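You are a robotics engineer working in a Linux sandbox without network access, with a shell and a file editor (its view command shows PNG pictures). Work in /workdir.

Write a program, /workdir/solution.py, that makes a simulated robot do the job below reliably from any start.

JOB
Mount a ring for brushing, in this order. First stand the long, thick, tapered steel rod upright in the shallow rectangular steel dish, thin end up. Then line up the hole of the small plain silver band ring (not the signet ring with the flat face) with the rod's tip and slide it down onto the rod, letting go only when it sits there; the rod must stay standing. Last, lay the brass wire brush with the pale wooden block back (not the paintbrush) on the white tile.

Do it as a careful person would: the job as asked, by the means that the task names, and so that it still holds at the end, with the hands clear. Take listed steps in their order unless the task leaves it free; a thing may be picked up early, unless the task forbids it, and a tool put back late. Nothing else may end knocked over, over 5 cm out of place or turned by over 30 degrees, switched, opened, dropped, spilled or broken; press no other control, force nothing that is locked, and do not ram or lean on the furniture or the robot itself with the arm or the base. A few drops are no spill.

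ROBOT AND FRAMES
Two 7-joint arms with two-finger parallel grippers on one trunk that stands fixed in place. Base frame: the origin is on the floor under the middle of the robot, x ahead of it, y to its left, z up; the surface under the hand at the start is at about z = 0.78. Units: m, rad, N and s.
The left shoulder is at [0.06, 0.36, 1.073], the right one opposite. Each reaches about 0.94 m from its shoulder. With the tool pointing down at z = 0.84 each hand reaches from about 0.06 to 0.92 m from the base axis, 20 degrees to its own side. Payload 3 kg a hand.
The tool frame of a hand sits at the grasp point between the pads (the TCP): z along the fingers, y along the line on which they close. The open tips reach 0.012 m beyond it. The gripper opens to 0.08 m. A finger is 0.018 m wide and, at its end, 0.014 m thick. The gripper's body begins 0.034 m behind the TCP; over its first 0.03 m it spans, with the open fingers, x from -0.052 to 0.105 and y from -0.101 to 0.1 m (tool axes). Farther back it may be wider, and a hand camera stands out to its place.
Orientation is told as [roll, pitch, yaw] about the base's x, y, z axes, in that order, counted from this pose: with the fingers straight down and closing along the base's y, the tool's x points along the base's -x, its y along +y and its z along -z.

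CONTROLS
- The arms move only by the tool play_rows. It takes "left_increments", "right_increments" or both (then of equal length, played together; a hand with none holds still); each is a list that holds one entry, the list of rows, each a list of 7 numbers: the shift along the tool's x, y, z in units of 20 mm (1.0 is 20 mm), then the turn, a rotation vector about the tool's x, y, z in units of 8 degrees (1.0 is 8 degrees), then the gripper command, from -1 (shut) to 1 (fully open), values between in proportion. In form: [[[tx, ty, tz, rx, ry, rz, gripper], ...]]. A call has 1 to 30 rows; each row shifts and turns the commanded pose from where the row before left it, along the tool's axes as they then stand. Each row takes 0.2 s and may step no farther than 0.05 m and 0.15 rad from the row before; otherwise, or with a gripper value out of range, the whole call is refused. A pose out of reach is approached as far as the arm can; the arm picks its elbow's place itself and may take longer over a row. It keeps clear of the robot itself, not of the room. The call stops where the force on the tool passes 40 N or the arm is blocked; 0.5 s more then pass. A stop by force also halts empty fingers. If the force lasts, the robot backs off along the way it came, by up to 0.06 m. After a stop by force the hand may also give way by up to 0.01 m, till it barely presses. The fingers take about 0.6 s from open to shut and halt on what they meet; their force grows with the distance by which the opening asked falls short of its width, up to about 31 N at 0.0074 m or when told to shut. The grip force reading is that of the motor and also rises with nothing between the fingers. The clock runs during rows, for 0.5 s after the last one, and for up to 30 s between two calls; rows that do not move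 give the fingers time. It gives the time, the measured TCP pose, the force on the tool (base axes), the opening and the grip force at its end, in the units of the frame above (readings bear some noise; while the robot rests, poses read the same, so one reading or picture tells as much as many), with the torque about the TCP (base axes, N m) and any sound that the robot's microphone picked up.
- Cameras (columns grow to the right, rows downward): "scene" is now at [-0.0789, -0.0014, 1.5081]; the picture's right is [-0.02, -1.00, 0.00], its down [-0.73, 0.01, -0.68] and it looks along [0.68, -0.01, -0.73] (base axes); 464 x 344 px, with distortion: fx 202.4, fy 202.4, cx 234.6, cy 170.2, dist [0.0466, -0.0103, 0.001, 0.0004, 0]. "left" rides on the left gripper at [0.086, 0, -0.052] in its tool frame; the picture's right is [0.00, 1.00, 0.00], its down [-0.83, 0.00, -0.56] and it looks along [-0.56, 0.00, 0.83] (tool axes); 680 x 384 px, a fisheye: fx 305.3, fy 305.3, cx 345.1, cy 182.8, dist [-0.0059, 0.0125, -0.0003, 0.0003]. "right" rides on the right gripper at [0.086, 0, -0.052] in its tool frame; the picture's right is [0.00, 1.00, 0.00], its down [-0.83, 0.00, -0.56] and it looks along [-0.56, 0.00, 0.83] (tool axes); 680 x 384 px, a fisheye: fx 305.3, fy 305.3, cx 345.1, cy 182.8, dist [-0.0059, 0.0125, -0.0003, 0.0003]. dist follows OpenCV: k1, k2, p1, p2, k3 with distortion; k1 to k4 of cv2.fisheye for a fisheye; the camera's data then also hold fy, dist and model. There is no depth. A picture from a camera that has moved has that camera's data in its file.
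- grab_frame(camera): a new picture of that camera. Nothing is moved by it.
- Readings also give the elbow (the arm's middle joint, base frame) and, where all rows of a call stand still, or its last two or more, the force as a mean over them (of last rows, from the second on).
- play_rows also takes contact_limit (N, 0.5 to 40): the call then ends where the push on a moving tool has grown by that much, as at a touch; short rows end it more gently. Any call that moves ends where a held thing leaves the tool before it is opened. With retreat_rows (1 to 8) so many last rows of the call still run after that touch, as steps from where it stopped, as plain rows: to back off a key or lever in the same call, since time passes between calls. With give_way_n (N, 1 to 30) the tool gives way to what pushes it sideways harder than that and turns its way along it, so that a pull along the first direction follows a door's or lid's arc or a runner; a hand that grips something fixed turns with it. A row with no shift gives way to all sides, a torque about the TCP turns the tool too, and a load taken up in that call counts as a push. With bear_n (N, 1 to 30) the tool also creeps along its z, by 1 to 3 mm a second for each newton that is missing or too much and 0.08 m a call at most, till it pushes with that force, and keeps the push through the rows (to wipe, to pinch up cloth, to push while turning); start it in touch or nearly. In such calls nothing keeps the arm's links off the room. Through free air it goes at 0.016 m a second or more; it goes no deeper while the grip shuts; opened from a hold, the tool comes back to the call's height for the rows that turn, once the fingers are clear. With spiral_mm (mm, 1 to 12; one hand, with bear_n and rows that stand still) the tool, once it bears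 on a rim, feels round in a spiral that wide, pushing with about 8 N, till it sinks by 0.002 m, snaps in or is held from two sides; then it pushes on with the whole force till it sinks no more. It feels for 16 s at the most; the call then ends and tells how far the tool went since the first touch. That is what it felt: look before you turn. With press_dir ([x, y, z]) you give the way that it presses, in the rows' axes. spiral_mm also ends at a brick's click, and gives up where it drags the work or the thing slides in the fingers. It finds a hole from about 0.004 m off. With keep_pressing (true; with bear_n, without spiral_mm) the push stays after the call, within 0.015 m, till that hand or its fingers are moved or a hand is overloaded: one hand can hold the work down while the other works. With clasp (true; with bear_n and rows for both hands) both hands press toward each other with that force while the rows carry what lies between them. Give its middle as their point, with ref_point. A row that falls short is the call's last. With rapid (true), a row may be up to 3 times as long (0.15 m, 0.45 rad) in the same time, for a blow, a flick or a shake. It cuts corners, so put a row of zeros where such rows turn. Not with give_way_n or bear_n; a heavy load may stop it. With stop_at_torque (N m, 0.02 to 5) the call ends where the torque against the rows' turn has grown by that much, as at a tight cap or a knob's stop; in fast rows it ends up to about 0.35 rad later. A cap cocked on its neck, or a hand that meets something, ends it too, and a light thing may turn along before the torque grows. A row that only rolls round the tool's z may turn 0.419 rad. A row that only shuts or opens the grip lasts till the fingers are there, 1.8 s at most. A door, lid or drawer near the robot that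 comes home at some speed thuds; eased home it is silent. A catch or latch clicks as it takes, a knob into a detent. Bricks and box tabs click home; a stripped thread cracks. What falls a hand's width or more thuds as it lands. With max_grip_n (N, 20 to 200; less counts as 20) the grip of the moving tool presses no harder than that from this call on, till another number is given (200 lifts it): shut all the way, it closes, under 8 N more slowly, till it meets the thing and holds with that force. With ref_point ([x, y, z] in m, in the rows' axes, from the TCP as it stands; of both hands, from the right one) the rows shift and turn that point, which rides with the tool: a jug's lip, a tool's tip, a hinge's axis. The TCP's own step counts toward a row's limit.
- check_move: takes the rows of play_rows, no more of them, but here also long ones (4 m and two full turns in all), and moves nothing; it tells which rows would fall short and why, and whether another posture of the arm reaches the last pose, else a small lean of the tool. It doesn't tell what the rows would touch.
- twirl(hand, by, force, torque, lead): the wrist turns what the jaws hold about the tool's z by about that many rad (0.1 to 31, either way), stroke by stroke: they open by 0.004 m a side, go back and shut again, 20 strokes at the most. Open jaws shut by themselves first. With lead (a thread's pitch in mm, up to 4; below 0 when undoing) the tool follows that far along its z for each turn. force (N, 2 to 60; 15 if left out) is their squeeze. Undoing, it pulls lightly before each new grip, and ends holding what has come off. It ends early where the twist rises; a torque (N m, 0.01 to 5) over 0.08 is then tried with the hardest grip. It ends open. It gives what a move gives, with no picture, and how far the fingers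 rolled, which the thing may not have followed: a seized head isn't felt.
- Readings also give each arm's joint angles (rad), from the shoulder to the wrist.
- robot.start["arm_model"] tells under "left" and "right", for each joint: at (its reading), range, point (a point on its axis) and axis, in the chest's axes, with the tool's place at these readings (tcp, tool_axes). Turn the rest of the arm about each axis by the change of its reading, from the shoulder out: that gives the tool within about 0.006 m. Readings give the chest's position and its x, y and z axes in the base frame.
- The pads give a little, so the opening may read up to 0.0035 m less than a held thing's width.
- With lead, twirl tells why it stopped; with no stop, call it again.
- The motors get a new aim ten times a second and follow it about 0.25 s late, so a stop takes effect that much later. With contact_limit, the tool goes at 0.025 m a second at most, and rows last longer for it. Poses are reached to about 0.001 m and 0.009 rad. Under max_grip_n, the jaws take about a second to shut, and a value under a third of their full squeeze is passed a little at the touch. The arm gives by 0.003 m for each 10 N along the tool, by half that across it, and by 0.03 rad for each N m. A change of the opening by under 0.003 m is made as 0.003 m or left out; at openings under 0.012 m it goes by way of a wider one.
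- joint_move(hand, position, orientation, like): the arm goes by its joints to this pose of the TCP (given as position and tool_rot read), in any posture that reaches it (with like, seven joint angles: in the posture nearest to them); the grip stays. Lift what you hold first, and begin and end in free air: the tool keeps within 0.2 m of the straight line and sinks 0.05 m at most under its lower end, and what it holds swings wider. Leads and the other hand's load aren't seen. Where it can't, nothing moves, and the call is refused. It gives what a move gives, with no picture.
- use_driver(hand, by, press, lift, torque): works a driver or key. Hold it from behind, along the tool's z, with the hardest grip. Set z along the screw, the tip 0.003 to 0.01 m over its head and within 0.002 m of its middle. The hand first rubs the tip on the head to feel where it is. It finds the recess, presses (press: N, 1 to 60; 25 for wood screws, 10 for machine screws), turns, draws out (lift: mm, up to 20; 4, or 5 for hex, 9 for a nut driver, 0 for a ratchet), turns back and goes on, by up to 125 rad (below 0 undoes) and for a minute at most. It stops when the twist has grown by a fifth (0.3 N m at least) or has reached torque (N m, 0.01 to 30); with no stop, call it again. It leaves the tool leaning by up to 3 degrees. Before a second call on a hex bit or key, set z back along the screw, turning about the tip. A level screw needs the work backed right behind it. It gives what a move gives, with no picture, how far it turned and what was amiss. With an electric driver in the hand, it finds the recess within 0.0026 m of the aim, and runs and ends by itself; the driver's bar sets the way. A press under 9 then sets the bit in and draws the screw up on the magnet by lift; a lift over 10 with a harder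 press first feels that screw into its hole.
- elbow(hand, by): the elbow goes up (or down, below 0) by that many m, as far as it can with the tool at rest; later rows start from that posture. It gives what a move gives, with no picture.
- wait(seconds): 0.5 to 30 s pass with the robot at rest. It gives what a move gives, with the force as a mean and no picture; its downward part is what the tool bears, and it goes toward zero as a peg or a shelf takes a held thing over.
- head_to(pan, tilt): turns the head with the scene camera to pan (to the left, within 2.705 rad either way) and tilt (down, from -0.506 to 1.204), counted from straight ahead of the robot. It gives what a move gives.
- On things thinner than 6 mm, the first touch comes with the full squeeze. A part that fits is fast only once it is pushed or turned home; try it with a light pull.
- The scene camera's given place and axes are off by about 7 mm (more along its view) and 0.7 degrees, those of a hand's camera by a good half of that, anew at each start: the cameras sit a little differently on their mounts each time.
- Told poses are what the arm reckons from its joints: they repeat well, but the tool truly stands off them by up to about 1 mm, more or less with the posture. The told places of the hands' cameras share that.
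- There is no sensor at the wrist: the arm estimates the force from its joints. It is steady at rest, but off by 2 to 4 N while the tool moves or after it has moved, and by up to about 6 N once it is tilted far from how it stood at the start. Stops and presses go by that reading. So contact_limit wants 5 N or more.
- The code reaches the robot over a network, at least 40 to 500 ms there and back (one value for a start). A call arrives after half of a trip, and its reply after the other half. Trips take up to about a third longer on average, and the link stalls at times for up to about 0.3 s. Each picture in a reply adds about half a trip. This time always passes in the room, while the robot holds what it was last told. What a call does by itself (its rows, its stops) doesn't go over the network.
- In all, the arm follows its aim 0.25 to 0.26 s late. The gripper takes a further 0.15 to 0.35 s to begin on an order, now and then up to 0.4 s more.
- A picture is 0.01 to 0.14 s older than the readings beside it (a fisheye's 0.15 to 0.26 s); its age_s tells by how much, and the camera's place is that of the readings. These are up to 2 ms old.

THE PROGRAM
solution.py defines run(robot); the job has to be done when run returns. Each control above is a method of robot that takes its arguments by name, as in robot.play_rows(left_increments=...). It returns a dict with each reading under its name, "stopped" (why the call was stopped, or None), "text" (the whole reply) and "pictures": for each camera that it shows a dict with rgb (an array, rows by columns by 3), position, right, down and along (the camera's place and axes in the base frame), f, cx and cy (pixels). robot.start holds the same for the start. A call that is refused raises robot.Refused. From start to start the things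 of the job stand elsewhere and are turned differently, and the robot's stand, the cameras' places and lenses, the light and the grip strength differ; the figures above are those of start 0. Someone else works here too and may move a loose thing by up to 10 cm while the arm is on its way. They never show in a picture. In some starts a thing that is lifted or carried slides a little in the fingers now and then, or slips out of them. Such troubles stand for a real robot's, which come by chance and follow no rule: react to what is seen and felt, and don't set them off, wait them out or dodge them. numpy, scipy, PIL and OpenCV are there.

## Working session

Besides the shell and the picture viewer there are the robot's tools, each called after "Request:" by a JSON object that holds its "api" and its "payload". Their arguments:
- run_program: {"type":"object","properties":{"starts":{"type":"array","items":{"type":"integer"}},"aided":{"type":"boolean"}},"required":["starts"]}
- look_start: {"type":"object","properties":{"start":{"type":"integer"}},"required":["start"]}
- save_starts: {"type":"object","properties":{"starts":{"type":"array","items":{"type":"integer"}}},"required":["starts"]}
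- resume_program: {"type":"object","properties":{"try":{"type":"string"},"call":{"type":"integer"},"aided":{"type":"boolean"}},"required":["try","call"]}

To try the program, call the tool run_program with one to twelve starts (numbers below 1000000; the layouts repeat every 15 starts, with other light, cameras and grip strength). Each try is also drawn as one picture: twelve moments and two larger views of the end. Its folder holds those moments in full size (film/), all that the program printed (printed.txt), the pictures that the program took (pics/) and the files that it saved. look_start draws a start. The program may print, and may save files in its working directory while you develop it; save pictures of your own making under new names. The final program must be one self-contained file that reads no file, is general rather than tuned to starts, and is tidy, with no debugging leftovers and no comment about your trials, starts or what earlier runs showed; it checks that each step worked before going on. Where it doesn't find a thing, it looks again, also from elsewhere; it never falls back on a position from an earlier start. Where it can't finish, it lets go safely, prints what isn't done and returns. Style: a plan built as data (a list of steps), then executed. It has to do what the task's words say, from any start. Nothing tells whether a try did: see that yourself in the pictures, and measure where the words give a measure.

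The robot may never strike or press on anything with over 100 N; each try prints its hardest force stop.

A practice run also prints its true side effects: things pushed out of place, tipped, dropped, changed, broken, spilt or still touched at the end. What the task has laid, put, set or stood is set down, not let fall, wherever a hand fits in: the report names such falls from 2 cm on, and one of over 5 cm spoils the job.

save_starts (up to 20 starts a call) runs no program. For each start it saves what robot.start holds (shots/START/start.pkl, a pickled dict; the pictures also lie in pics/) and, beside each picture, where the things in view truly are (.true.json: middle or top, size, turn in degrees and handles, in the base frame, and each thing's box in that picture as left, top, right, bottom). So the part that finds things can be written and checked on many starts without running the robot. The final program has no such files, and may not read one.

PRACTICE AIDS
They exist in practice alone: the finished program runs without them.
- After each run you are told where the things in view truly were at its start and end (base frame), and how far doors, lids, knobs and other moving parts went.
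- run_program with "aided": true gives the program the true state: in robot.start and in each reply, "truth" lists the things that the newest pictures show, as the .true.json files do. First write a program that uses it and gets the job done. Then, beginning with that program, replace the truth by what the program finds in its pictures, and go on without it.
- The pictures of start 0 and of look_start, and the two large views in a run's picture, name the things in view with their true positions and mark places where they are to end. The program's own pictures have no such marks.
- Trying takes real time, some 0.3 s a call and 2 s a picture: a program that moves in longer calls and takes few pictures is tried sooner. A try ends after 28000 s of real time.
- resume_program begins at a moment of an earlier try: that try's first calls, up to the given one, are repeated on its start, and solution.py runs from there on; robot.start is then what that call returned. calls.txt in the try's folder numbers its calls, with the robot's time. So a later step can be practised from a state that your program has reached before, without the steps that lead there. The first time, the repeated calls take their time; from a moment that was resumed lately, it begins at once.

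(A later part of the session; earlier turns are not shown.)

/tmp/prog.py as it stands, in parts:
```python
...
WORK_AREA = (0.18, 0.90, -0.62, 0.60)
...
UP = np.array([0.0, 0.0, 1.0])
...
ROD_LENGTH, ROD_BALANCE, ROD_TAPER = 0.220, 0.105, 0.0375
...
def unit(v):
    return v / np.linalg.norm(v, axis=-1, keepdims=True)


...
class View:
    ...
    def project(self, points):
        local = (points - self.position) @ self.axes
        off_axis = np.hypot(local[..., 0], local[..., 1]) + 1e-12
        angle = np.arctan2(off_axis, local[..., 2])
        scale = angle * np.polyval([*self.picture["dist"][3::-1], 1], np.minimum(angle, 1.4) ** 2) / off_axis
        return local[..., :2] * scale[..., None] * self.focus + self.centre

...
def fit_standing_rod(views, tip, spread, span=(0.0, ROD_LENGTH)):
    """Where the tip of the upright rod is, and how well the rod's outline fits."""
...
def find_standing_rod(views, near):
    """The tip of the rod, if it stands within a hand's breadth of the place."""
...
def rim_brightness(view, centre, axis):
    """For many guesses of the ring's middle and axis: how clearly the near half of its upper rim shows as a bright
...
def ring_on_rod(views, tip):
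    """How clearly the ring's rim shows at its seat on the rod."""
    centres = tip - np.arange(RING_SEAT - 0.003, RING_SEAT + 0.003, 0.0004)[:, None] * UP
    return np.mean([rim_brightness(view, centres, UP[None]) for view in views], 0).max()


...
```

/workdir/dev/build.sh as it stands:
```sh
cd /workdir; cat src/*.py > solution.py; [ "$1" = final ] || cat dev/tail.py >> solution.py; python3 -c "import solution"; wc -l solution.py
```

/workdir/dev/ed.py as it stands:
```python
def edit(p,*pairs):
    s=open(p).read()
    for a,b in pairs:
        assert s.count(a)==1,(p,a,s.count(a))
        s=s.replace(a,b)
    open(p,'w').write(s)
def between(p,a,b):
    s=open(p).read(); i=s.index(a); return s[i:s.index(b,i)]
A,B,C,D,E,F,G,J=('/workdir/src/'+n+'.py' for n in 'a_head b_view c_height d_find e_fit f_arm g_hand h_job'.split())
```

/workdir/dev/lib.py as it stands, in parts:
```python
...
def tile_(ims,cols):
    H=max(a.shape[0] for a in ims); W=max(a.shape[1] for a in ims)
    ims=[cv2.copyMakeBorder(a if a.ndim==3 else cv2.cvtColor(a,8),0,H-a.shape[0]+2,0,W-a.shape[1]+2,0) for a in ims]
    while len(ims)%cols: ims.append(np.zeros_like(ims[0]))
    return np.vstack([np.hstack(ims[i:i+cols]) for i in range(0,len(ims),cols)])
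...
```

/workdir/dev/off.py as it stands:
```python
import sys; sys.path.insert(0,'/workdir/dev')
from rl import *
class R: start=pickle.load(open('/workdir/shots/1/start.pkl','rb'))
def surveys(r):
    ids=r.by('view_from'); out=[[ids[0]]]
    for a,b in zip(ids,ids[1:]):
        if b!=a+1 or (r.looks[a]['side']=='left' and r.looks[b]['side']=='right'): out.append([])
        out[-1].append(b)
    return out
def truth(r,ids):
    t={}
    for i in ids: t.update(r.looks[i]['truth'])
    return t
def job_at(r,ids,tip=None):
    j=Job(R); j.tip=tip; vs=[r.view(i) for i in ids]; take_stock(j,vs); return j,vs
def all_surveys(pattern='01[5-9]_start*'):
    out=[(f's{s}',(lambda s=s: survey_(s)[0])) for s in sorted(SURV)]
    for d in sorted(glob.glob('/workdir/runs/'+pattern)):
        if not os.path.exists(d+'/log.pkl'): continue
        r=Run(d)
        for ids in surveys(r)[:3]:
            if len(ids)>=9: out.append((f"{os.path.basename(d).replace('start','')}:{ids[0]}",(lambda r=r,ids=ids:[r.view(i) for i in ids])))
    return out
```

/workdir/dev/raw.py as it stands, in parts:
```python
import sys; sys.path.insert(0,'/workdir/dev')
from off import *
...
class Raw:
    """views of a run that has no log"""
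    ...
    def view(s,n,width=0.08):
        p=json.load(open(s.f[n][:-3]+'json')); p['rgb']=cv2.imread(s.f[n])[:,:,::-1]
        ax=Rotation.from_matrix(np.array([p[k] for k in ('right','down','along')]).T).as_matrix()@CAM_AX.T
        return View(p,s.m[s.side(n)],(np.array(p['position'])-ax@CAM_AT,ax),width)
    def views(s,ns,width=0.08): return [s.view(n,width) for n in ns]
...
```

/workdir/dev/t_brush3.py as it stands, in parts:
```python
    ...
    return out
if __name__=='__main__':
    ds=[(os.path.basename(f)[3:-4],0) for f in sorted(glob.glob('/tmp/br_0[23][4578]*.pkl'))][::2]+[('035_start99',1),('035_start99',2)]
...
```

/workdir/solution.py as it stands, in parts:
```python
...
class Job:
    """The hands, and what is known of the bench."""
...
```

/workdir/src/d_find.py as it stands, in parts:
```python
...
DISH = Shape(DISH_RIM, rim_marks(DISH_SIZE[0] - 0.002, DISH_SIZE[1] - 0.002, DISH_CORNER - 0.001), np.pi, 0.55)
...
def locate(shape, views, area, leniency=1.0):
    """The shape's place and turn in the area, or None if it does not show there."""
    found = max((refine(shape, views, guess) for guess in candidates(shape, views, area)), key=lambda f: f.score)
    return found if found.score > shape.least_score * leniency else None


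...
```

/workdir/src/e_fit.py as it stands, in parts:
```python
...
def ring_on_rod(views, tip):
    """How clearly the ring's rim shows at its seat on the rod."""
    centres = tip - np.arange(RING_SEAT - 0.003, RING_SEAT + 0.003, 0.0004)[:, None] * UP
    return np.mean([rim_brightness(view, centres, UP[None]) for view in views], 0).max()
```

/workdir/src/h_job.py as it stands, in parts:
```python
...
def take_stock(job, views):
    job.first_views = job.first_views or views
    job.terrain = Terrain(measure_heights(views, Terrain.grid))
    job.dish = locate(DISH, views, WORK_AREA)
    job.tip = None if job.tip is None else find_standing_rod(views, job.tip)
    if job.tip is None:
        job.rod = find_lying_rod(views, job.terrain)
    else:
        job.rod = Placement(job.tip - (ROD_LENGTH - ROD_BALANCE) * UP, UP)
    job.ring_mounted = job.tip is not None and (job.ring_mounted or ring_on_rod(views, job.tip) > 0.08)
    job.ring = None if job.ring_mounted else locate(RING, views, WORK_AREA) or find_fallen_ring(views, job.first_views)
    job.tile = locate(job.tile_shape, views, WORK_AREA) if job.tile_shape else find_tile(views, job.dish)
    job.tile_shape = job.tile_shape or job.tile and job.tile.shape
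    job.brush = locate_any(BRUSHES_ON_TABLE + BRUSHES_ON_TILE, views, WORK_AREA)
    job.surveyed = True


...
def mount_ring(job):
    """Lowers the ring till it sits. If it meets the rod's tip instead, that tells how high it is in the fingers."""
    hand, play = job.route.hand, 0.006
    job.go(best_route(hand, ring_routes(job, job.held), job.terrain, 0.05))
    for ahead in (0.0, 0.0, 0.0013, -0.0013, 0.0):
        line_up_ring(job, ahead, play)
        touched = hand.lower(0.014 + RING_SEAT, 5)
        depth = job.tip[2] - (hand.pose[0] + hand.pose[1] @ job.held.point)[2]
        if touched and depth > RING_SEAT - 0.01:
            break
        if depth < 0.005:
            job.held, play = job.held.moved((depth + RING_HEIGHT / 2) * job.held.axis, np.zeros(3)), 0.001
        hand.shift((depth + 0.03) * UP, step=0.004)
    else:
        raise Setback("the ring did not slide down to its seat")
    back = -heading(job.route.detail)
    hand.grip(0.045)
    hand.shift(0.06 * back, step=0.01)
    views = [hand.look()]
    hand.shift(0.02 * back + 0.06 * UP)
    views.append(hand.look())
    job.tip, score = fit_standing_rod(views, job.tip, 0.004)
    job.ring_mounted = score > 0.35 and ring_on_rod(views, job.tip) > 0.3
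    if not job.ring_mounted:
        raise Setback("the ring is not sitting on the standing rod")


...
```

View /tmp/a.png

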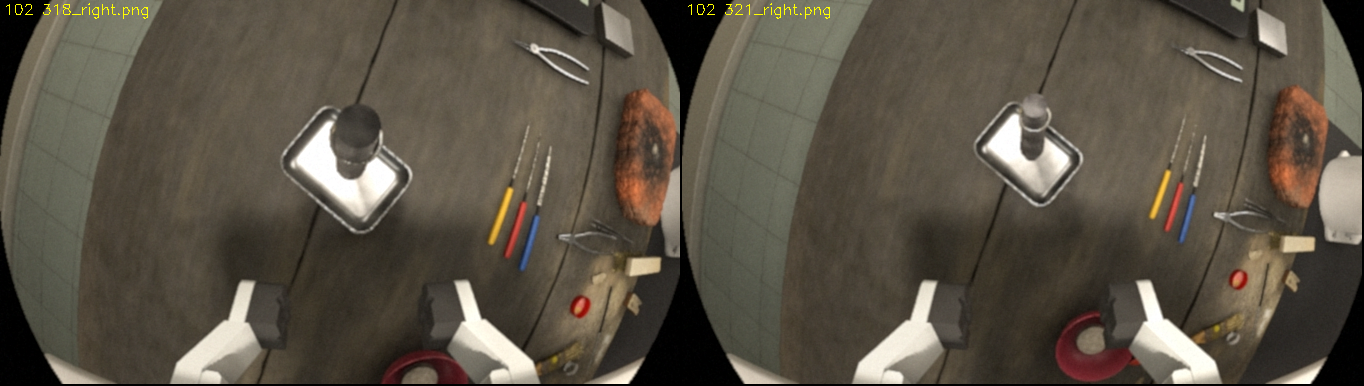

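```bash
cd /workdir && cat > dev/t_seat.py <<'EOF'
import sys; sys.path.insert(0,'/workdir/dev')
from raw import *
ims=[]
def seat_looks(r):
    P={n:r.view(n).tool[0] for n in r.nums if not any(n in s for s in r.surveys)}
    ns=list(P); return [(a,b,ns[i-3:i]) for i,(a,b) in enumerate(zip(ns,ns[1:])) if abs(P[b][2]-P[a][2]-0.06)<0.003 and abs(np.linalg.norm((P[b]-P[a])[:2])-0.02)<0.003]
if __name__=='__main__':
  for f in sorted(glob.glob('/tmp/calraw_*.pkl')):
    d=os.path.basename(f)[7:-4]; r=Raw(d)
    for a,b,before in seat_looks(r)[-1:]:
        pre=r.views(before,0.0155); vs=r.views((a,b),0.045)
        back=unit((vs[1].tool[0]-vs[0].tool[0])*(1,1,0)); guess=np.append((vs[0].tool[0]-0.06*back)[:2],1.004)
        tip0,s0=fit_standing_rod(pre,guess,0.008,(0.12,ROD_LENGTH))
        tip,s=fit_standing_rod(vs,tip0,0.004)
        print(d,'tip0 z %.4f s%.2f'%(tip0[2],s0),'moved',np.round((tip-tip0)*1000,1),'s%.2f'%s,'ring %.2f'%ring_on_rod(vs,tip),'each',np.round([ring_on_rod([v],tip) for v in vs],2),'with tip0 %.2f'%ring_on_rod(vs,tip0),flush=True)
        if d[9:] in ('102','89','101','99'):
            for v,n in zip(vs,(a,b)):
                c=v.project(tip-0.015*UP).astype(int); im=cv2.resize(cv2.imread(r.f[n])[c[1]-45:c[1]+45,c[0]-42:c[0]+42],None,fx=4,fy=4,interpolation=cv2.INTER_CUBIC)
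                cv2.putText(im,d,(3,14),0,0.5,(0,255,255),1); ims.append(im)
  cv2.imwrite('/tmp/a.png',tile_(ims,4))
EOF
time dev/py dev/t_seat.py
```

```text
023_start60 tip0 z 1.0045 s0.54 moved [-0.6  0.2  1.2] s0.72 ring 0.89 each [0.97 0.84] with tip0 0.86
023_start61 tip0 z 1.0051 s0.61 moved [-0.4  0.5  1.2] s0.72 ring 0.83 each [0.91 0.76] with tip0 0.65
023_start62 tip0 z 1.0032 s0.65 moved [-0.8  0.1  2.1] s0.71 ring 0.84 each [0.96 0.72] with tip0 0.89
023_start63 tip0 z 1.0044 s0.57 moved [-0.  -0.2  0.2] s0.61 ring 0.76 each [0.91 0.62] with tip0 0.80
024_start64 tip0 z 1.0036 s0.68 moved [-0.1 -0.1 -0.3] s0.58 ring 0.67 each [0.78 0.58] with tip0 0.70
024_start65 tip0 z 1.0032 s0.65 moved [-0.5  0.2  1.3] s0.64 ring 0.69 each [0.81 0.58] with tip0 0.67
024_start66 tip0 z 1.0047 s0.68 moved [-0.5  0.3  1.2] s0.71 ring 0.75 each [0.84 0.65] with tip0 0.73
024_start67 tip0 z 1.0039 s0.73 moved [-0.7  0.1  2.4] s0.72 ring 0.87 each [0.95 0.79] with tip0 0.85
024_start68 tip0 z 1.0039 s0.62 moved [ 0.  -0.2 -0.6] s0.65 ring 0.64 each [0.59 0.72] with tip0 0.66
025_start69 tip0 z 1.0038 s0.64 moved [-0.2  0.3  0.6] s0.66 ring 0.79 each [0.85 0.73] with tip0 0.77
025_start70 tip0 z 1.0034 s0.71 moved [0.2 0.6 1.7] s0.66 ring 0.80 each [0.91 0.68] with tip0 0.77
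025_start71 tip0 z 1.0037 s0.70 moved [-1.   0.2  2. ] s0.71 ring 0.94 each [0.97 0.92] with tip0 0.84
025_start72 tip0 z 1.0046 s0.68 moved [-0.6  0.4  0.9] s0.67 ring 0.86 each [0.94 0.79] with tip0 0.77
025_start73 tip0 z 1.0043 s0.73 moved [-0.9  0.1  1.9] s0.73 ring 0.73 each [0.8  0.67] with tip0 0.70
026_start75 tip0 z 1.0024 s0.77 moved [-0.3  0.4  0.9] s0.66 ring 0.73 each [0.83 0.67] with tip0 0.80
026_start76 tip0 z 1.0038 s0.73 moved [ 0.1 -0.1 -0.1] s0.69 ring 0.58 each [0.74 0.42] with tip0 0.59
026_start77 tip0 z 1.0069 s0.70 moved [-2.2  2.6 -4. ] s0.61 ring 0.69 each [0.8  0.62] with tip0 -0.05
026_start83 tip0 z 1.0022 s0.55 moved [-0.2  0.9  2.3] s0.69 ring 0.67 each [0.69 0.7 ] with tip0 0.55
027_start84 tip0 z 1.0041 s0.69 moved [-0.3  0.3  0.8] s0.66 ring 0.88 each [0.93 0.84] with tip0 0.86
027_start85 tip0 z 1.0039 s0.66 moved [0.1 0.4 0.4] s0.63 ring 0.86 each [0.92 0.8 ] with tip0 0.81
027_start86 tip0 z 1.0042 s0.70 moved [-0.5  0.1  1.5] s0.71 ring 0.94 each [0.98 0.9 ] with tip0 0.92
027_start87 tip0 z 1.0036 s0.65 moved [-0.4  0.2  0.7] s0.71 ring 0.92 each [0.97 0.88] with tip0 0.88
027_start88 tip0 z 1.0037 s0.71 moved [-0.2  0.7  1.2] s0.71 ring 0.90 each [0.93 0.87] with tip0 0.86
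028_start89 tip0 z 1.0038 s0.73 moved [0.1 0.5 1.2] s0.74 ring 0.86 each [0.88 0.83] with tip0 0.81
028_start90 tip0 z 1.0039 s0.70 moved [-0.8  0.1  1.8] s0.70 ring 0.66 each [0.53 0.79] with tip0 0.64
028_start91 tip0 z 1.0038 s0.72 moved [-0.4  0.1 -0. ] s0.66 ring 0.85 each [0.85 0.85] with tip0 0.77
028_start92 tip0 z 1.0041 s0.64 moved [-0.4  0.6  1.7] s0.70 ring 0.92 each [0.97 0.88] with tip0 0.91
028_start93 tip0 z 1.0042 s0.67 moved [-0.8  0.5  1.4] s0.61 ring 0.87 each [0.95 0.8 ] with tip0 0.83
034_start94 tip0 z 1.0042 s0.70 moved [-0.6  0.9  1.9] s0.60 ring 0.71 each [0.8  0.64] with tip0 0.75
034_start95 tip0 z 1.0048 s0.64 moved [-1.1  0.5  1.2] s0.65 ring 0.83 each [0.9  0.76] with tip0 0.76
034_start96 tip0 z 1.0039 s0.72 moved [-0.2  0.8  2.6] s0.69 ring 0.58 each [0.63 0.55] with tip0 0.48
034_start97 tip0 z 1.0037 s0.66 moved [-0.7  0.3  1.5] s0.72 ring 0.89 each [0.97 0.8 ] with tip0 0.87
034_start98 tip0 z 1.0039 s0.66 moved [-0.2  0.  -0.1] s0.68 ring 0.68 each [0.62 0.8 ] with tip0 0.63
035_start100 tip0 z 1.0034 s0.63 moved [-0.6  0.2  0.7] s0.65 ring 0.77 each [0.85 0.69] with tip0 0.57
035_start101 tip0 z 1.0041 s0.66 moved [-0.7  0.2  2. ] s0.68 ring 0.88 each [0.95 0.81] with tip0 0.85
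035_start102 tip0 z 1.0037 s0.72 moved [0.6 0.9 3.2] s0.66 ring 0.14 each [0.01 0.29] with tip0 0.12
035_start103 tip0 z 1.0036 s0.71 moved [-0.4  0.7  1.7] s0.70 ring 0.82 each [0.85 0.78] with tip0 0.77
035_start99 tip0 z 1.0035 s0.68 moved [-0.7  0.4  1.9] s0.70 ring 0.86 each [0.93 0.79] with tip0 0.78
real	0m42.823s
user	0m42.256s
sys	0m0.437s
```

View /tmp/a.png

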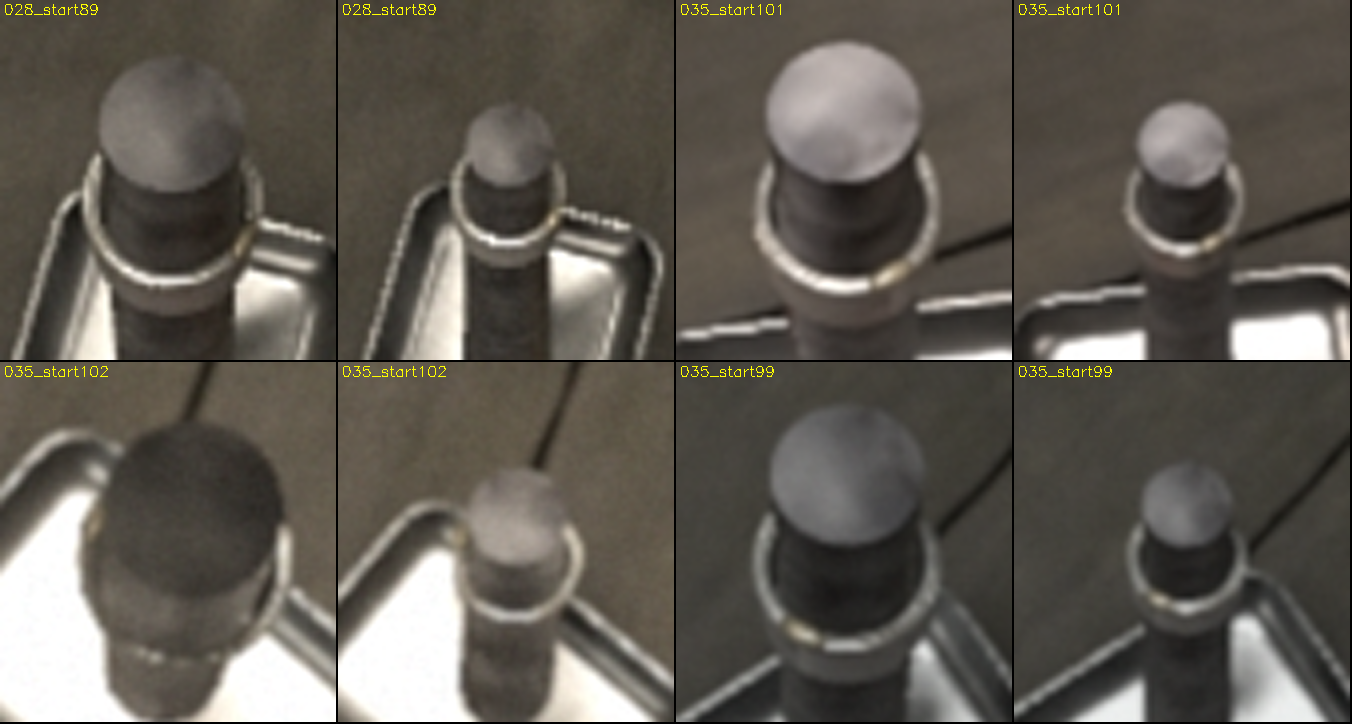

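```bash
cd /workdir && cat > /tmp/t.py <<'EOF'
from t_seat import *
from multiprocessing import Pool
cv2.setNumThreads(1)
def one(f):
    d=os.path.basename(f)[7:-4]; r=Raw(d)
    for a,b,before in seat_looks(r)[-1:]:
        pre=r.views(before,0.0155); vs=r.views((a,b),0.045)
        back=unit((vs[1].tool[0]-vs[0].tool[0])*(1,1,0)); guess=np.append((vs[0].tool[0]-0.06*back)[:2],1.004)
        tip0,s0=fit_standing_rod(pre,guess,0.008,(0.12,ROD_LENGTH))
        out=d+' bare '+str(np.round([ring_on_rod([v],tip0) for v in pre],2))
        for s in r.surveys[1:3]:
            sv=r.views(s); t=find_standing_rod(sv,tip0)
            if t is not None: out+='  survey %s %.2f %s'%('RING' if s[0]>b else 'bare',ring_on_rod(sv,t),np.round(sorted([ring_on_rod([v],t) for v in sv])[::-1][:4],2))
        return out
with Pool(2) as p:
    for o in p.imap(one,sorted(glob.glob('/tmp/calraw_*.pkl'))): print(o)
EOF
cp /tmp/t.py dev/t_seat2.py; time dev/py dev/t_seat2.py
```

```text
023_start60 bare [ 0.05  0.15 -0.01]
023_start61 bare [0.14 0.15 0.08]  survey bare 0.02 [0.13 0.1  0.09 0.08]
023_start62 bare [0.12 0.07 0.04]
023_start63 bare [-0.02  0.12 -0.  ]  survey bare 0.01 [0.08 0.07 0.07 0.06]
024_start64 bare [0.11 0.08 0.09]  survey bare 0.01 [0.13 0.1  0.05 0.  ]
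024_start65 bare [0.1  0.1  0.16]
024_start66 bare [0.07 0.08 0.14]  survey bare 0.02 [0.12 0.11 0.1  0.04]
024_start67 bare [0.09 0.1  0.16]  survey bare 0.03 [0.12 0.11 0.11 0.1 ]
024_start68 bare [0.16 0.07 0.14]
025_start69 bare [0.09 0.09 0.14]
025_start70 bare [0.08 0.07 0.1 ]
025_start71 bare [0.12 0.16 0.19]  survey bare 0.02 [0.09 0.09 0.08 0.07]
025_start72 bare [0.09 0.02 0.13]
025_start73 bare [0.1  0.16 0.15]  survey bare 0.02 [0.12 0.09 0.07 0.06]
026_start75 bare [0.09 0.   0.  ]  survey bare 0.03 [0.11 0.11 0.1  0.1 ]
026_start76 bare [0.09 0.1  0.13]  survey bare 0.02 [0.15 0.08 0.06 0.06]
026_start77 bare [0.09 0.   0.  ]  survey bare 0.02 [0.11 0.09 0.09 0.08]  survey bare 0.03 [0.15 0.12 0.11 0.09]
026_start83 bare [0.1  0.12 0.02]  survey bare 0.02 [0.12 0.1  0.09 0.06]
027_start84 bare [0.12 0.09 0.11]
027_start85 bare [0.12 0.1  0.17]  survey bare 0.01 [0.1  0.08 0.06 0.02]
027_start86 bare [0.09 0.14 0.15]  survey bare 0.03 [0.11 0.11 0.1  0.1 ]
027_start87 bare [0.11 0.18 0.15]
027_start88 bare [0.12 0.08 0.14]
028_start89 bare [0.09 0.09 0.11]
028_start90 bare [0.11 0.11 0.16]
028_start91 bare [0.15 0.12 0.1 ]
028_start92 bare [0.14 0.14 0.07]
028_start93 bare [0.1  0.08 0.13]  survey bare 0.02 [0.11 0.09 0.07 0.06]
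034_start94 bare [0.15 0.11 0.11]
034_start95 bare [0.08 0.11 0.19]  survey bare 0.01 [0.09 0.07 0.04 0.01]
034_start96 bare [0.11 0.17 0.12]
034_start97 bare [0.14 0.11 0.06]
034_start98 bare [0.15 0.1  0.11]
035_start100 bare [0.07 0.08 0.15]
035_start101 bare [0.09 0.12 0.14]
035_start102 bare [0.1  0.16 0.14]  survey bare 0.02 [0.13 0.1  0.09 0.05]  survey RING 0.12 [0.71 0.45 0.4  0.33]
035_start103 bare [0.09 0.11 0.15]
035_start99 bare [0.11 0.1  0.13]  survey RING 0.08 [0.56 0.4  0.26 0.23]  survey RING 0.15 [0.81 0.55 0.48 0.39]
real	0m55.671s
user	1m42.642s
sys	0m6.220s
```

```bash
cd /workdir && cat > /tmp/e.py <<'EOF'
import sys; sys.path.insert(0,'/workdir/dev')
from ed import *
edit(E,('"""How clearly the ring\'s rim shows at its seat on the rod."""','"""Whether the ring\'s rim shows at its seat on the rod. Shadow or glare may hide it in some of the views."""'),
("    return np.mean([rim_brightness(view, centres, UP[None]) for view in views], 0).max()","    return any(rim_brightness(view, centres, UP[None]).max() > 0.26 for view in views)"))
edit(J,("ring_on_rod(views, job.tip) > 0.08)","ring_on_rod(views, job.tip))"),("ring_on_rod(views, job.tip) > 0.3\n","ring_on_rod(views, job.tip)\n"))
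EOF
dev/py /tmp/e.py; cat dev/scen_tip.py | head -30; grep -n "" runs/035_start99/calls.txt | sed -n 172,200p; dev/py - <<'EOF'
import sys; sys.path.insert(0,'/workdir/dev')
from raw import *
for d in ('035_start99','035_start103'):
    r=Raw(d); print(d,locate(DISH,r.views(r.surveys[0]),WORK_AREA).place)
EOF
```

```text
# ----- practice scenario: let the ring fall on its side on purpose -----
_drops = [0]
def _truth(hand, name):
    for side in ('scene', hand.side):
        for t in hand.robot.grab_frame(camera=side).get('truth') or []:
            if t['name'] == name: return t['centre'], t.get('tilt'), t['yaw']
_mount = mount_ring
def mount_ring(job):
    _drops[0] += 1
    if _drops[0] > 1: return _mount(job)
    hand = job.route.hand
    azimuth = bearing(hand.aim[1][:, 0])
    hand.move(hand.aim[0] + 0.02 * UP, leaning(azimuth, job.route.detail - 1.05))
    hand.shift(-0.03 * UP)
    hand.grip(0.04); hand.shift(0.04 * UP); hand.robot.wait(seconds=2)
    print('Dropped ring', hand.pose[0], _truth(hand, 'plain band ring'))
    raise Setback('practice drop')
WORK[1].actions = (take_ring, mount_ring)
del PLAN[4]
BRUSHES = BRUSHES_ON_TILE = []
MOST_SETBACKS = 5
172:172 253.2 s joint_move
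173:173 254.0 s play_rows
174:174 255.4 s play_rows
175:175 256.4 s play_rows
176:176 257.6 s wait
177:177 257.7 s grab_frame
178:178 258.8 s play_rows
179:179 261.6 s play_rows
180:180 263.0 s play_rows
181:181 264.8 s play_rows
182:182 266.2 s play_rows
183:183 267.6 s play_rows
184:184 268.6 s play_rows
185:185 270.7 s play_rows
186:186 272.3 s play_rows
187:187 274.5 s joint_move
188:188 276.2 s joint_move
189:189 278.0 s joint_move
190:190 278.8 s play_rows
191:191 280.8 s joint_move
192:192 283.2 s joint_move
193:193 284.8 s play_rows
194:194 285.9 s wait
195:195 286.0 s grab_frame
196:196 288.6 s joint_move
197:197 290.2 s play_rows
198:198 291.3 s wait
199:199 291.4 s grab_frame
200:200 293.2 s joint_move
035_start99 [ 0.6426 -0.2828  0.798 ]
035_start103 [ 0.6525 -0.2394  0.798 ]
```

```bash
cd /workdir && sh dev/build.sh && cat >> solution.py <<'EOF'
# practice only: the rod already stands when the try is resumed
_init = Job.__init__
def _i(self, robot):
    _init(self, robot); self.tip = np.array([0.647, -0.26, 1.004])
Job.__init__ = _i
EOF
```

```text
1648 solution.py
```

Request:
{"api": "resume_program", "payload": {"try": "035_start99", "call": 186}}

```text
start 99: the program ran to its end; ended at 597 s after 225 calls; force stops 0; side effects: solder bead tipped; solder bead was pushed out of place; shard was pushed out of place; ring signet was pushed out of place; solder bead was pushed out of place; tweezers was pushed out of place; picture: runs/036_start99/film.png
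truly, at the start (base frame, m): ring mandrel middle [0.643, 0.049, 0.79], turned -68.0 degrees; done dish top [0.644, -0.283, 0.784], turned -107.0 degrees; plain band ring middle [0.365, -0.159, 0.786], turned 129.0 degrees; brass wire brush middle [0.241, -0.224, 0.798], turned -165.0 degrees; white tile top [0.295, 0.143, 0.786], turned -94.0 degrees; round-nose pliers handle middle [0.464, -0.411, 0.783], turned to 0.0 degrees (shut 0.0, open 28.0); round-nose pliers middle [0.47, -0.423, 0.784], turned 6.0 degrees; square needle file middle [0.489, -0.254, 0.783], turned -92.0 degrees; round needle file middle [0.467, -0.246, 0.783], turned -89.0 degrees; flat needle file middle [0.445, -0.238, 0.783], turned -86.0 degrees; flat-nose pliers middle [0.35, -0.228, 0.784], turned 9.0 degrees; flat-nose pliers handle middle [0.35, -0.217, 0.783], turned to 0.0 degrees (shut 0.0, open 28.0); polishing mop middle [0.52, 0.283, 0.888], turned to -0.0 degrees (shut 0.0, open 360.0); soldering brick middle [0.281, -0.364, 0.798], turned -90.0 degrees; tweezers arm middle [0.296, -0.251, 0.784], turned to 0.0 degrees (shut 0.0, open 4.0); steel tweezers middle [0.304, -0.247, 0.784], turned -1.0 degrees
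truly, at the end (base frame, m): ring mandrel middle [0.641, -0.283, 0.894], turned 74.0 degrees; done dish top [0.644, -0.283, 0.784], turned -107.0 degrees; plain band ring middle [0.641, -0.283, 0.979], turned -130.0 degrees; brass wire brush middle [0.296, 0.149, 0.799], turned -175.0 degrees; white tile top [0.295, 0.143, 0.786], turned -94.0 degrees; bath lid middle [0.469, -0.79, 0.908], turned to -0.0 degrees (shut 0.0, open 105.0); steel bench block middle [0.365, -0.53, 0.79], turned -82.0 degrees; scale tare button middle [0.439, -0.615, 0.799], slid to -0.0 (shut 0.0, open 0.002); bench polisher middle [0.52, 0.42, 0.859], turned -90.0 degrees; ultrasonic bath middle [0.47, -0.79, 0.842], turned -90.0 degrees; bench polisher plug middle [0.62, 0.637, 0.885], turned 0.0 degrees; soldering brick middle [0.281, -0.364, 0.798], turned -90.0 degrees; scale middle [0.525, -0.56, 0.789], turned -90.0 degrees; bath switch middle [0.41, -0.84, 0.816], turned to 13.0 degrees (shut 13.0, open -13.0); rouge bar middle [0.37, 0.37, 0.791], turned -75.0 degrees; polisher switch middle [0.456, 0.385, 0.809], turned to 13.0 degrees (shut 13.0, open -13.0)
truly, parts that move: round-nose pliers handle turns from 0 (shut) to 28 (open) degrees: 0 at the start, 0 to 0 on the way, 0 at the end; flat-nose pliers handle turns from 0 (shut) to 28 (open) degrees: 0 at the start, 0 to 0 on the way, -0 at the end; polishing mop turns from 0 (shut) to 360 (open) degrees: -0 at the start, -0 to -0 on the way, -0 at the end; tweezers arm turns from 0 (shut) to 4 (open) degrees: 0 at the start, 0 to 3.7 on the way, 0 at the end; scale tare button slides from 0 (shut) to 2 (open) mm: -0 at the start, -0 to -0 on the way, -0 at the end; bath lid turns from 0 (shut) to 105 (open) degrees: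 -0 at the start, -0 to -0 on the way, -0 at the end; polisher switch turns from 13 (shut) to -13 (open) degrees: 13 at the start, 13 to 13 on the way, 13 at the end; catch drawer slides from 0 (shut) to 270 (open) mm: 0 at the start, 0 to 0 on the way, 0 at the end
Could not lay the brush on the tile: the thing slipped out of the fingers
END clock 596.5
```

Request:
{"api": "resume_program", "payload": {"try": "035_start103", "call": 207}}

```text
start 103: the program ran to its end; ended at 797 s after 296 calls; force stops 0; side effects: none; picture: runs/037_start103/film.png
truly, at the start (base frame, m): ring mandrel middle [0.668, 0.078, 0.79], turned -145.0 degrees; done dish top [0.651, -0.24, 0.784], turned -14.0 degrees; plain band ring middle [0.376, 0.162, 0.786], turned 31.0 degrees; brass wire brush middle [0.374, -0.306, 0.798], turned -76.0 degrees; white tile top [0.295, 0.143, 0.786], turned -94.0 degrees; polishing mop middle [0.52, 0.283, 0.888], turned to -0.0 degrees (shut 0.0, open 360.0); square needle file middle [0.489, -0.254, 0.783], turned -92.0 degrees; fine emery stick middle [0.454, 0.199, 0.783], turned -89.0 degrees; round needle file middle [0.467, -0.246, 0.783], turned -89.0 degrees; coarse emery stick middle [0.428, 0.199, 0.783], turned -93.0 degrees; round-nose pliers handle middle [0.464, -0.411, 0.783], turned to 0.0 degrees (shut 0.0, open 28.0); flat needle file middle [0.445, -0.238, 0.783], turned -86.0 degrees; steel dish middle [0.651, -0.24, 0.789], turned -14.0 degrees; round-nose pliers middle [0.47, -0.423, 0.784], turned 6.0 degrees; bench polisher middle [0.52, 0.42, 0.859], turned -90.0 degrees; flat-nose pliers middle [0.35, -0.228, 0.784], turned 9.0 degrees
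truly, at the end (base frame, m): ring mandrel middle [0.65, -0.24, 0.894], turned -46.0 degrees; done dish top [0.651, -0.24, 0.784], turned -14.0 degrees; plain band ring middle [0.65, -0.24, 0.979], turned 22.0 degrees; brass wire brush middle [0.297, 0.146, 0.805], turned 4.0 degrees; white tile top [0.295, 0.143, 0.786], turned -94.0 degrees; bath lid middle [0.469, -0.79, 0.908], turned to -0.0 degrees (shut 0.0, open 105.0); steel bench block middle [0.365, -0.53, 0.79], turned -82.0 degrees; scale tare button middle [0.439, -0.615, 0.799], slid to -0.0 (shut 0.0, open 0.002); bench polisher middle [0.52, 0.42, 0.859], turned -90.0 degrees; ultrasonic bath middle [0.47, -0.79, 0.842], turned -90.0 degrees; bench polisher plug middle [0.62, 0.637, 0.885], turned 0.0 degrees; soldering brick middle [0.281, -0.364, 0.798], turned -90.0 degrees; scale middle [0.525, -0.56, 0.789], turned -90.0 degrees; bath switch middle [0.41, -0.84, 0.816], turned to 13.0 degrees (shut 13.0, open -13.0); rouge bar middle [0.37, 0.37, 0.791], turned -75.0 degrees; round-nose pliers middle [0.47, -0.423, 0.784], turned 6.0 degrees
truly, parts that move: polishing mop turns from 0 (shut) to 360 (open) degrees: -0 at the start, -0 to -0 on the way, -0 at the end; round-nose pliers handle turns from 0 (shut) to 28 (open) degrees: 0 at the start, 0 to 0 on the way, 0 at the end; polisher switch turns from 13 (shut) to -13 (open) degrees: 13 at the start, 13 to 13 on the way, 13 at the end; flat-nose pliers handle turns from 0 (shut) to 28 (open) degrees: 0 at the start, 0 to 0 on the way, 0 at the end; tweezers arm turns from 0 (shut) to 4 (open) degrees: 0 at the start, 0 to 0 on the way, 0 at the end; scale tare button slides from 0 (shut) to 2 (open) mm: -0 at the start, -0 to -0 on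 the way, -0 at the end; bath lid turns from 0 (shut) to 105 (open) degrees: -0 at the start, -0 to -0 on the way, -0 at the end; catch drawer slides from 0 (shut) to 270 (open) mm: 0 at the start, 0 to 0 on the way, 0 at the end
Could not lay the brush on the tile: the brush is not to be seen
Could not lay the brush on the tile: the place is out of reach or too cramped
END clock 797.1
```

```bash
cd /workdir && cut -c1-260 runs/036_start99/log.txt; ls runs/036_start99 runs/036_start99/film; echo; cut -c1-200 runs/037_start103/log.txt
```

```text
    jm 2 [0.2665 0.0534 1.0932] 2.1s
    jm 3 [0.2832 0.3267 1.1216] 1.8s
    jm 4 [0.3  0.6  1.15] 1.9s
   calibrate  -> True 4.2s
   locate dish -> Found([ 0.6425 -0.2827  0.798 ] yaw72.8 s1.09) 2.0s
   fit_standing_rod  -> ([ 0.6395 -0.2825  1.0036], 0.733) 2.4s
   find_standing_rod  -> [ 0.6395 -0.2825  1.0036] 2.7s
   ring_on_rod  -> True 0.0s
   find_tile  -> Found([0.2977 0.1468 0.786 ] yaw3.7 s1.00) 0.4s
   locate brushes_on_table0 -> None 2.2s
   locate brushes_on_table1 -> Found([ 0.2528 -0.2144  0.802 ] yaw32.7 s1.27) 2.6s
   locate brushes_on_tile0 -> None 2.1s
   locate brushes_on_tile1 -> Found([ 0.2554 -0.2145  0.808 ] yaw35.0 s0.99) 2.7s
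   go Route(left m-0.67 d[ 3.14  0.5  -0.  ] az-147 q[0.95 0.43 0.22 2.04 0.64 0.71 1.22]) clock 377.4
  look 18 call 98 take_brush [ 0.2529 -0.2143  0.855 ] w 0.0597 {}
   locate brushes_on_table1 -> Found([ 0.2526 -0.2144  0.802 ] yaw32.9 s1.24) 0.2s
   go Route(left m-0.33 dNone az-176 q[ 0.37 -0.08  0.23  2.7   0.39  0.97  0.36]) clock 420.1
    jm 104 [ 0.2623 -0.1418  0.8762] 0.7s
  STOP call 104 joint_move stopped (left hand): the held thing left the tool; the commanded pose is now the measured  [([0.2528, -0.2142, 0.8752], [0.4, 1.7, -0.1], 0.0)]
  SETBACK call 104 left the thing slipped out of the fingers aim [ 0.2623 -0.1418  0.8762] pose [ 0.2528 -0.2142  0.8752] [0.934 0.45  0.241 2.04  0.646 0.686 1.21 ] w 0.0 clock: 422.1 left_position: [0.2528, -0.2142, 0.8752] left_tool_rot: [-0.001, 0.501, 0.5
   go failed: the thing slipped out of the fingers
Could not lay the brush on the tile: the thing slipped out of the fingers
    jm 109 [0.2849 0.1985 1.1051] 2.5s
    jm 110 [0.3  0.6  1.15] 2.3s
   locate dish -> Found([ 0.6424 -0.2829  0.798 ] yaw72.8 s1.03) 2.2s
   fit_standing_rod  -> ([ 0.6391 -0.2824  1.0045], 0.770) 2.4s
   find_standing_rod  -> [ 0.6391 -0.2824  1.0045] 2.8s
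   locate tile -> Found([0.2971 0.1467 0.786 ] yaw4.1 s1.03) 2.5s
   locate brushes_on_table0 -> None 2.2s
   locate brushes_on_table1 -> Found([ 0.2562 -0.2229  0.802 ] yaw14.2 s1.19) 2.6s
   locate brushes_on_tile0 -> None 2.0s
   locate brushes_on_tile1 -> Found([ 0.257  -0.2229  0.808 ] yaw14.5 s1.09) 2.7s
   go Route(left m-0.87 d[3.14 0.25 0.  ] az-166 q[1.09 0.47 0.11 1.94 0.28 0.78 1.24]) clock 525.8
  look 37 call 204 take_brush [ 0.2564 -0.2232  0.8493] w 0.0597 {}
   locate brushes_on_table1 -> Found([ 0.2578 -0.2233  0.802 ] yaw14.5 s1.09) 0.2s
   go Route(left m-0.63 dNone az-176 q[ 0.15 -0.21  0.57  2.84  0.44  0.71  0.4 ]) clock 572.0
    jm 209 [ 0.2651 -0.1495  0.8342] 1.4s
    jm 210 [ 0.273  -0.0755  0.8443] 1.2s
    jm 211 [ 0.2808 -0.0015  0.8545] 1.1s
    jm 212 [0.2887 0.0725 0.8646] 1.2s
    jm 213 [0.2966 0.1465 0.8748] 1.4s
  look 38 call 216 lay_brush [0.2963 0.1471 0.875 ] w 0.0376 {}
   locate tile -> Found([0.2984 0.1462 0.786 ] yaw3.8 s0.59) 0.2s
  STOP call 218 play_rows stopped in row 22 (left hand): the force on the tool changed by as much as was asked; the  [([0.2973, 0.1468, 0.8052], [0.2, 1.6, 0.2], 0.0376)]
  look 39 call 222 lay_brush [0.2975 0.1464 0.9259] w 0.0714 {}
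   locate brushes_on_tile0 -> None 0.1s
   locate brushes_on_tile1 -> Found([0.2993 0.1495 0.808 ] yaw5.9 s1.43) 0.1s
END clock 596.5
runs/036_start99:
calls.txt
film
film.png
log.pkl
log.txt
pics
printed.txt
solution.py

runs/036_start99/film:
00_0s.png
01_23s.png
02_46s.png
03_70s.png
04_93s.png
05_152s.png
06_191s.png
07_239s.png
08_300s.png
09_371s.png
10_475s.png
11_597s.png

   calibrate  -> True 5.1s
   locate dish -> Found([ 0.6527 -0.2397  0.798 ] yaw166.7 s1.11) 2.5s
   fit_standing_rod  -> ([ 0.6516 -0.2394  1.0041], 0.753) 2.5s
   find_standing_rod  -> [ 0.6516 -0.2394  1.0041] 2.9s
   ring_on_rod  -> True 0.0s
   find_tile  -> Found([0.2993 0.1473 0.786 ] yaw4.1 s1.00) 0.6s
   locate brushes_on_table0 -> None 2.7s
   locate brushes_on_table1 -> None 3.2s
   locate brushes_on_tile0 -> None 2.6s
   locate brushes_on_tile1 -> None 3.5s
Could not lay the brush on the tile: the brush is not to be seen
   locate dish -> Found([ 0.6527 -0.2396  0.798 ] yaw166.6 s1.11) 2.4s
   fit_standing_rod  -> ([ 0.6516 -0.2395  1.0043], 0.784) 2.4s
   find_standing_rod  -> [ 0.6516 -0.2395  1.0043] 2.8s
   locate tile -> Found([0.2994 0.1471 0.786 ] yaw4.5 s0.85) 3.2s
   locate brushes_on_table0 -> None 2.7s
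   locate brushes_on_table1 -> None 3.5s
   locate brushes_on_tile0 -> Found([0.3381 0.1506 0.822 ] yaw3.6 s0.82) 2.6s
   locate brushes_on_tile1 -> None 3.2s
   go failed: the place is out of reach or too cramped
Could not lay the brush on the tile: the place is out of reach or too cramped
   locate dish -> Found([ 0.6528 -0.2397  0.798 ] yaw166.6 s1.13) 3.0s
   fit_standing_rod  -> ([ 0.6514 -0.2396  1.0044], 0.747) 2.9s
   find_standing_rod  -> [ 0.6514 -0.2396  1.0044] 3.4s
   locate tile -> Found([0.2991 0.147  0.786 ] yaw4.4 s0.87) 3.6s
   locate brushes_on_table0 -> None 3.0s
   locate brushes_on_table1 -> None 3.6s
   locate brushes_on_tile0 -> Found([0.3377 0.1506 0.822 ] yaw3.6 s0.80) 3.1s
   locate brushes_on_tile1 -> None 3.4s
   go Route(right m1.17 d[3.14 0.   0.01] az-176 q[ 1.11  0.34 -0.03  2.1   0.02  0.69  1.  ]) clock 717.1
  look 54 call 277 take_brush [0.3379 0.1509 0.863 ] w 0.0456 {}
   locate brushes_on_tile0 -> Found([0.3385 0.1506 0.822 ] yaw2.7 s0.90) 0.3s
   go Route(right m-0.02 dNone az170 q[ 1.11  0.31  0.02  2.19 -0.    0.64  1.06]) clock 773.1
    jm 283 [0.2994 0.1466 0.8829] 1.2s
  look 55 call 286 lay_brush [0.2991 0.1464 0.8832] w 0.0221 {}
   locate tile -> Found([0.2998 0.1469 0.786 ] yaw4.1 s0.81) 0.2s
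  STOP call 288 play_rows stopped in row 25 (right hand): the force on the tool changed by as much as was asked; the [([0.2991, 0.1472, 0.8131], [0.8, -0.6, 2.7], 0.0221)]
  look 56 call 292 lay_brush [0.2991 0.1466 0.9332] w 0.0571 {}
   locate brushes_on_tile0 -> Found([0.298  0.1454 0.822 ] yaw4.3 s0.89) 0.1s
   locate brushes_on_tile1 -> None 0.3s
END clock 797.1
```

View /workdir/runs/036_start99/film.png

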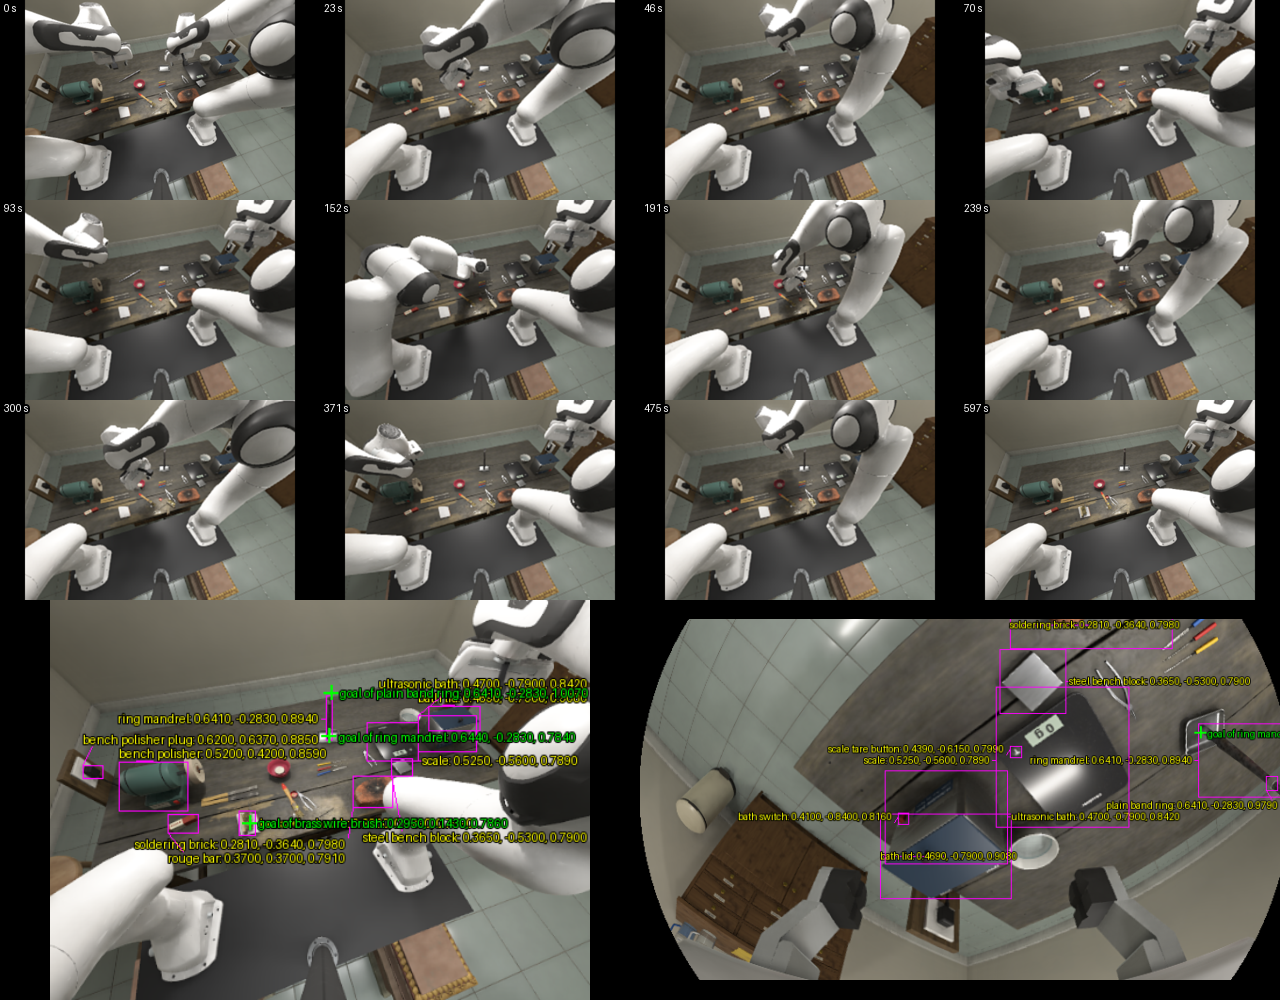

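```bash
cd /workdir && dev/py dev/rl.py /tmp/a.png 2 1 036_start99:18,37,38,39 && dev/py - <<'EOF'
import cv2,numpy as np
a=[cv2.imread('/workdir/runs/036_start99/film/'+n) for n in ('09_371s.png','10_475s.png','11_597s.png')]; print(a[0].shape)
h,w=a[0].shape[:2]
b=np.hstack([cv2.resize(x[int(h*.4):int(h*.68),int(w*.33):int(w*.68)],(454,300),interpolation=cv2.INTER_CUBIC) for x in a])
t=cv2.imread('/tmp/a.png'); cv2.imwrite('/tmp/a.png',np.vstack([t[:,:1362],b]))
EOF
```

```text
(400, 640, 3)
```

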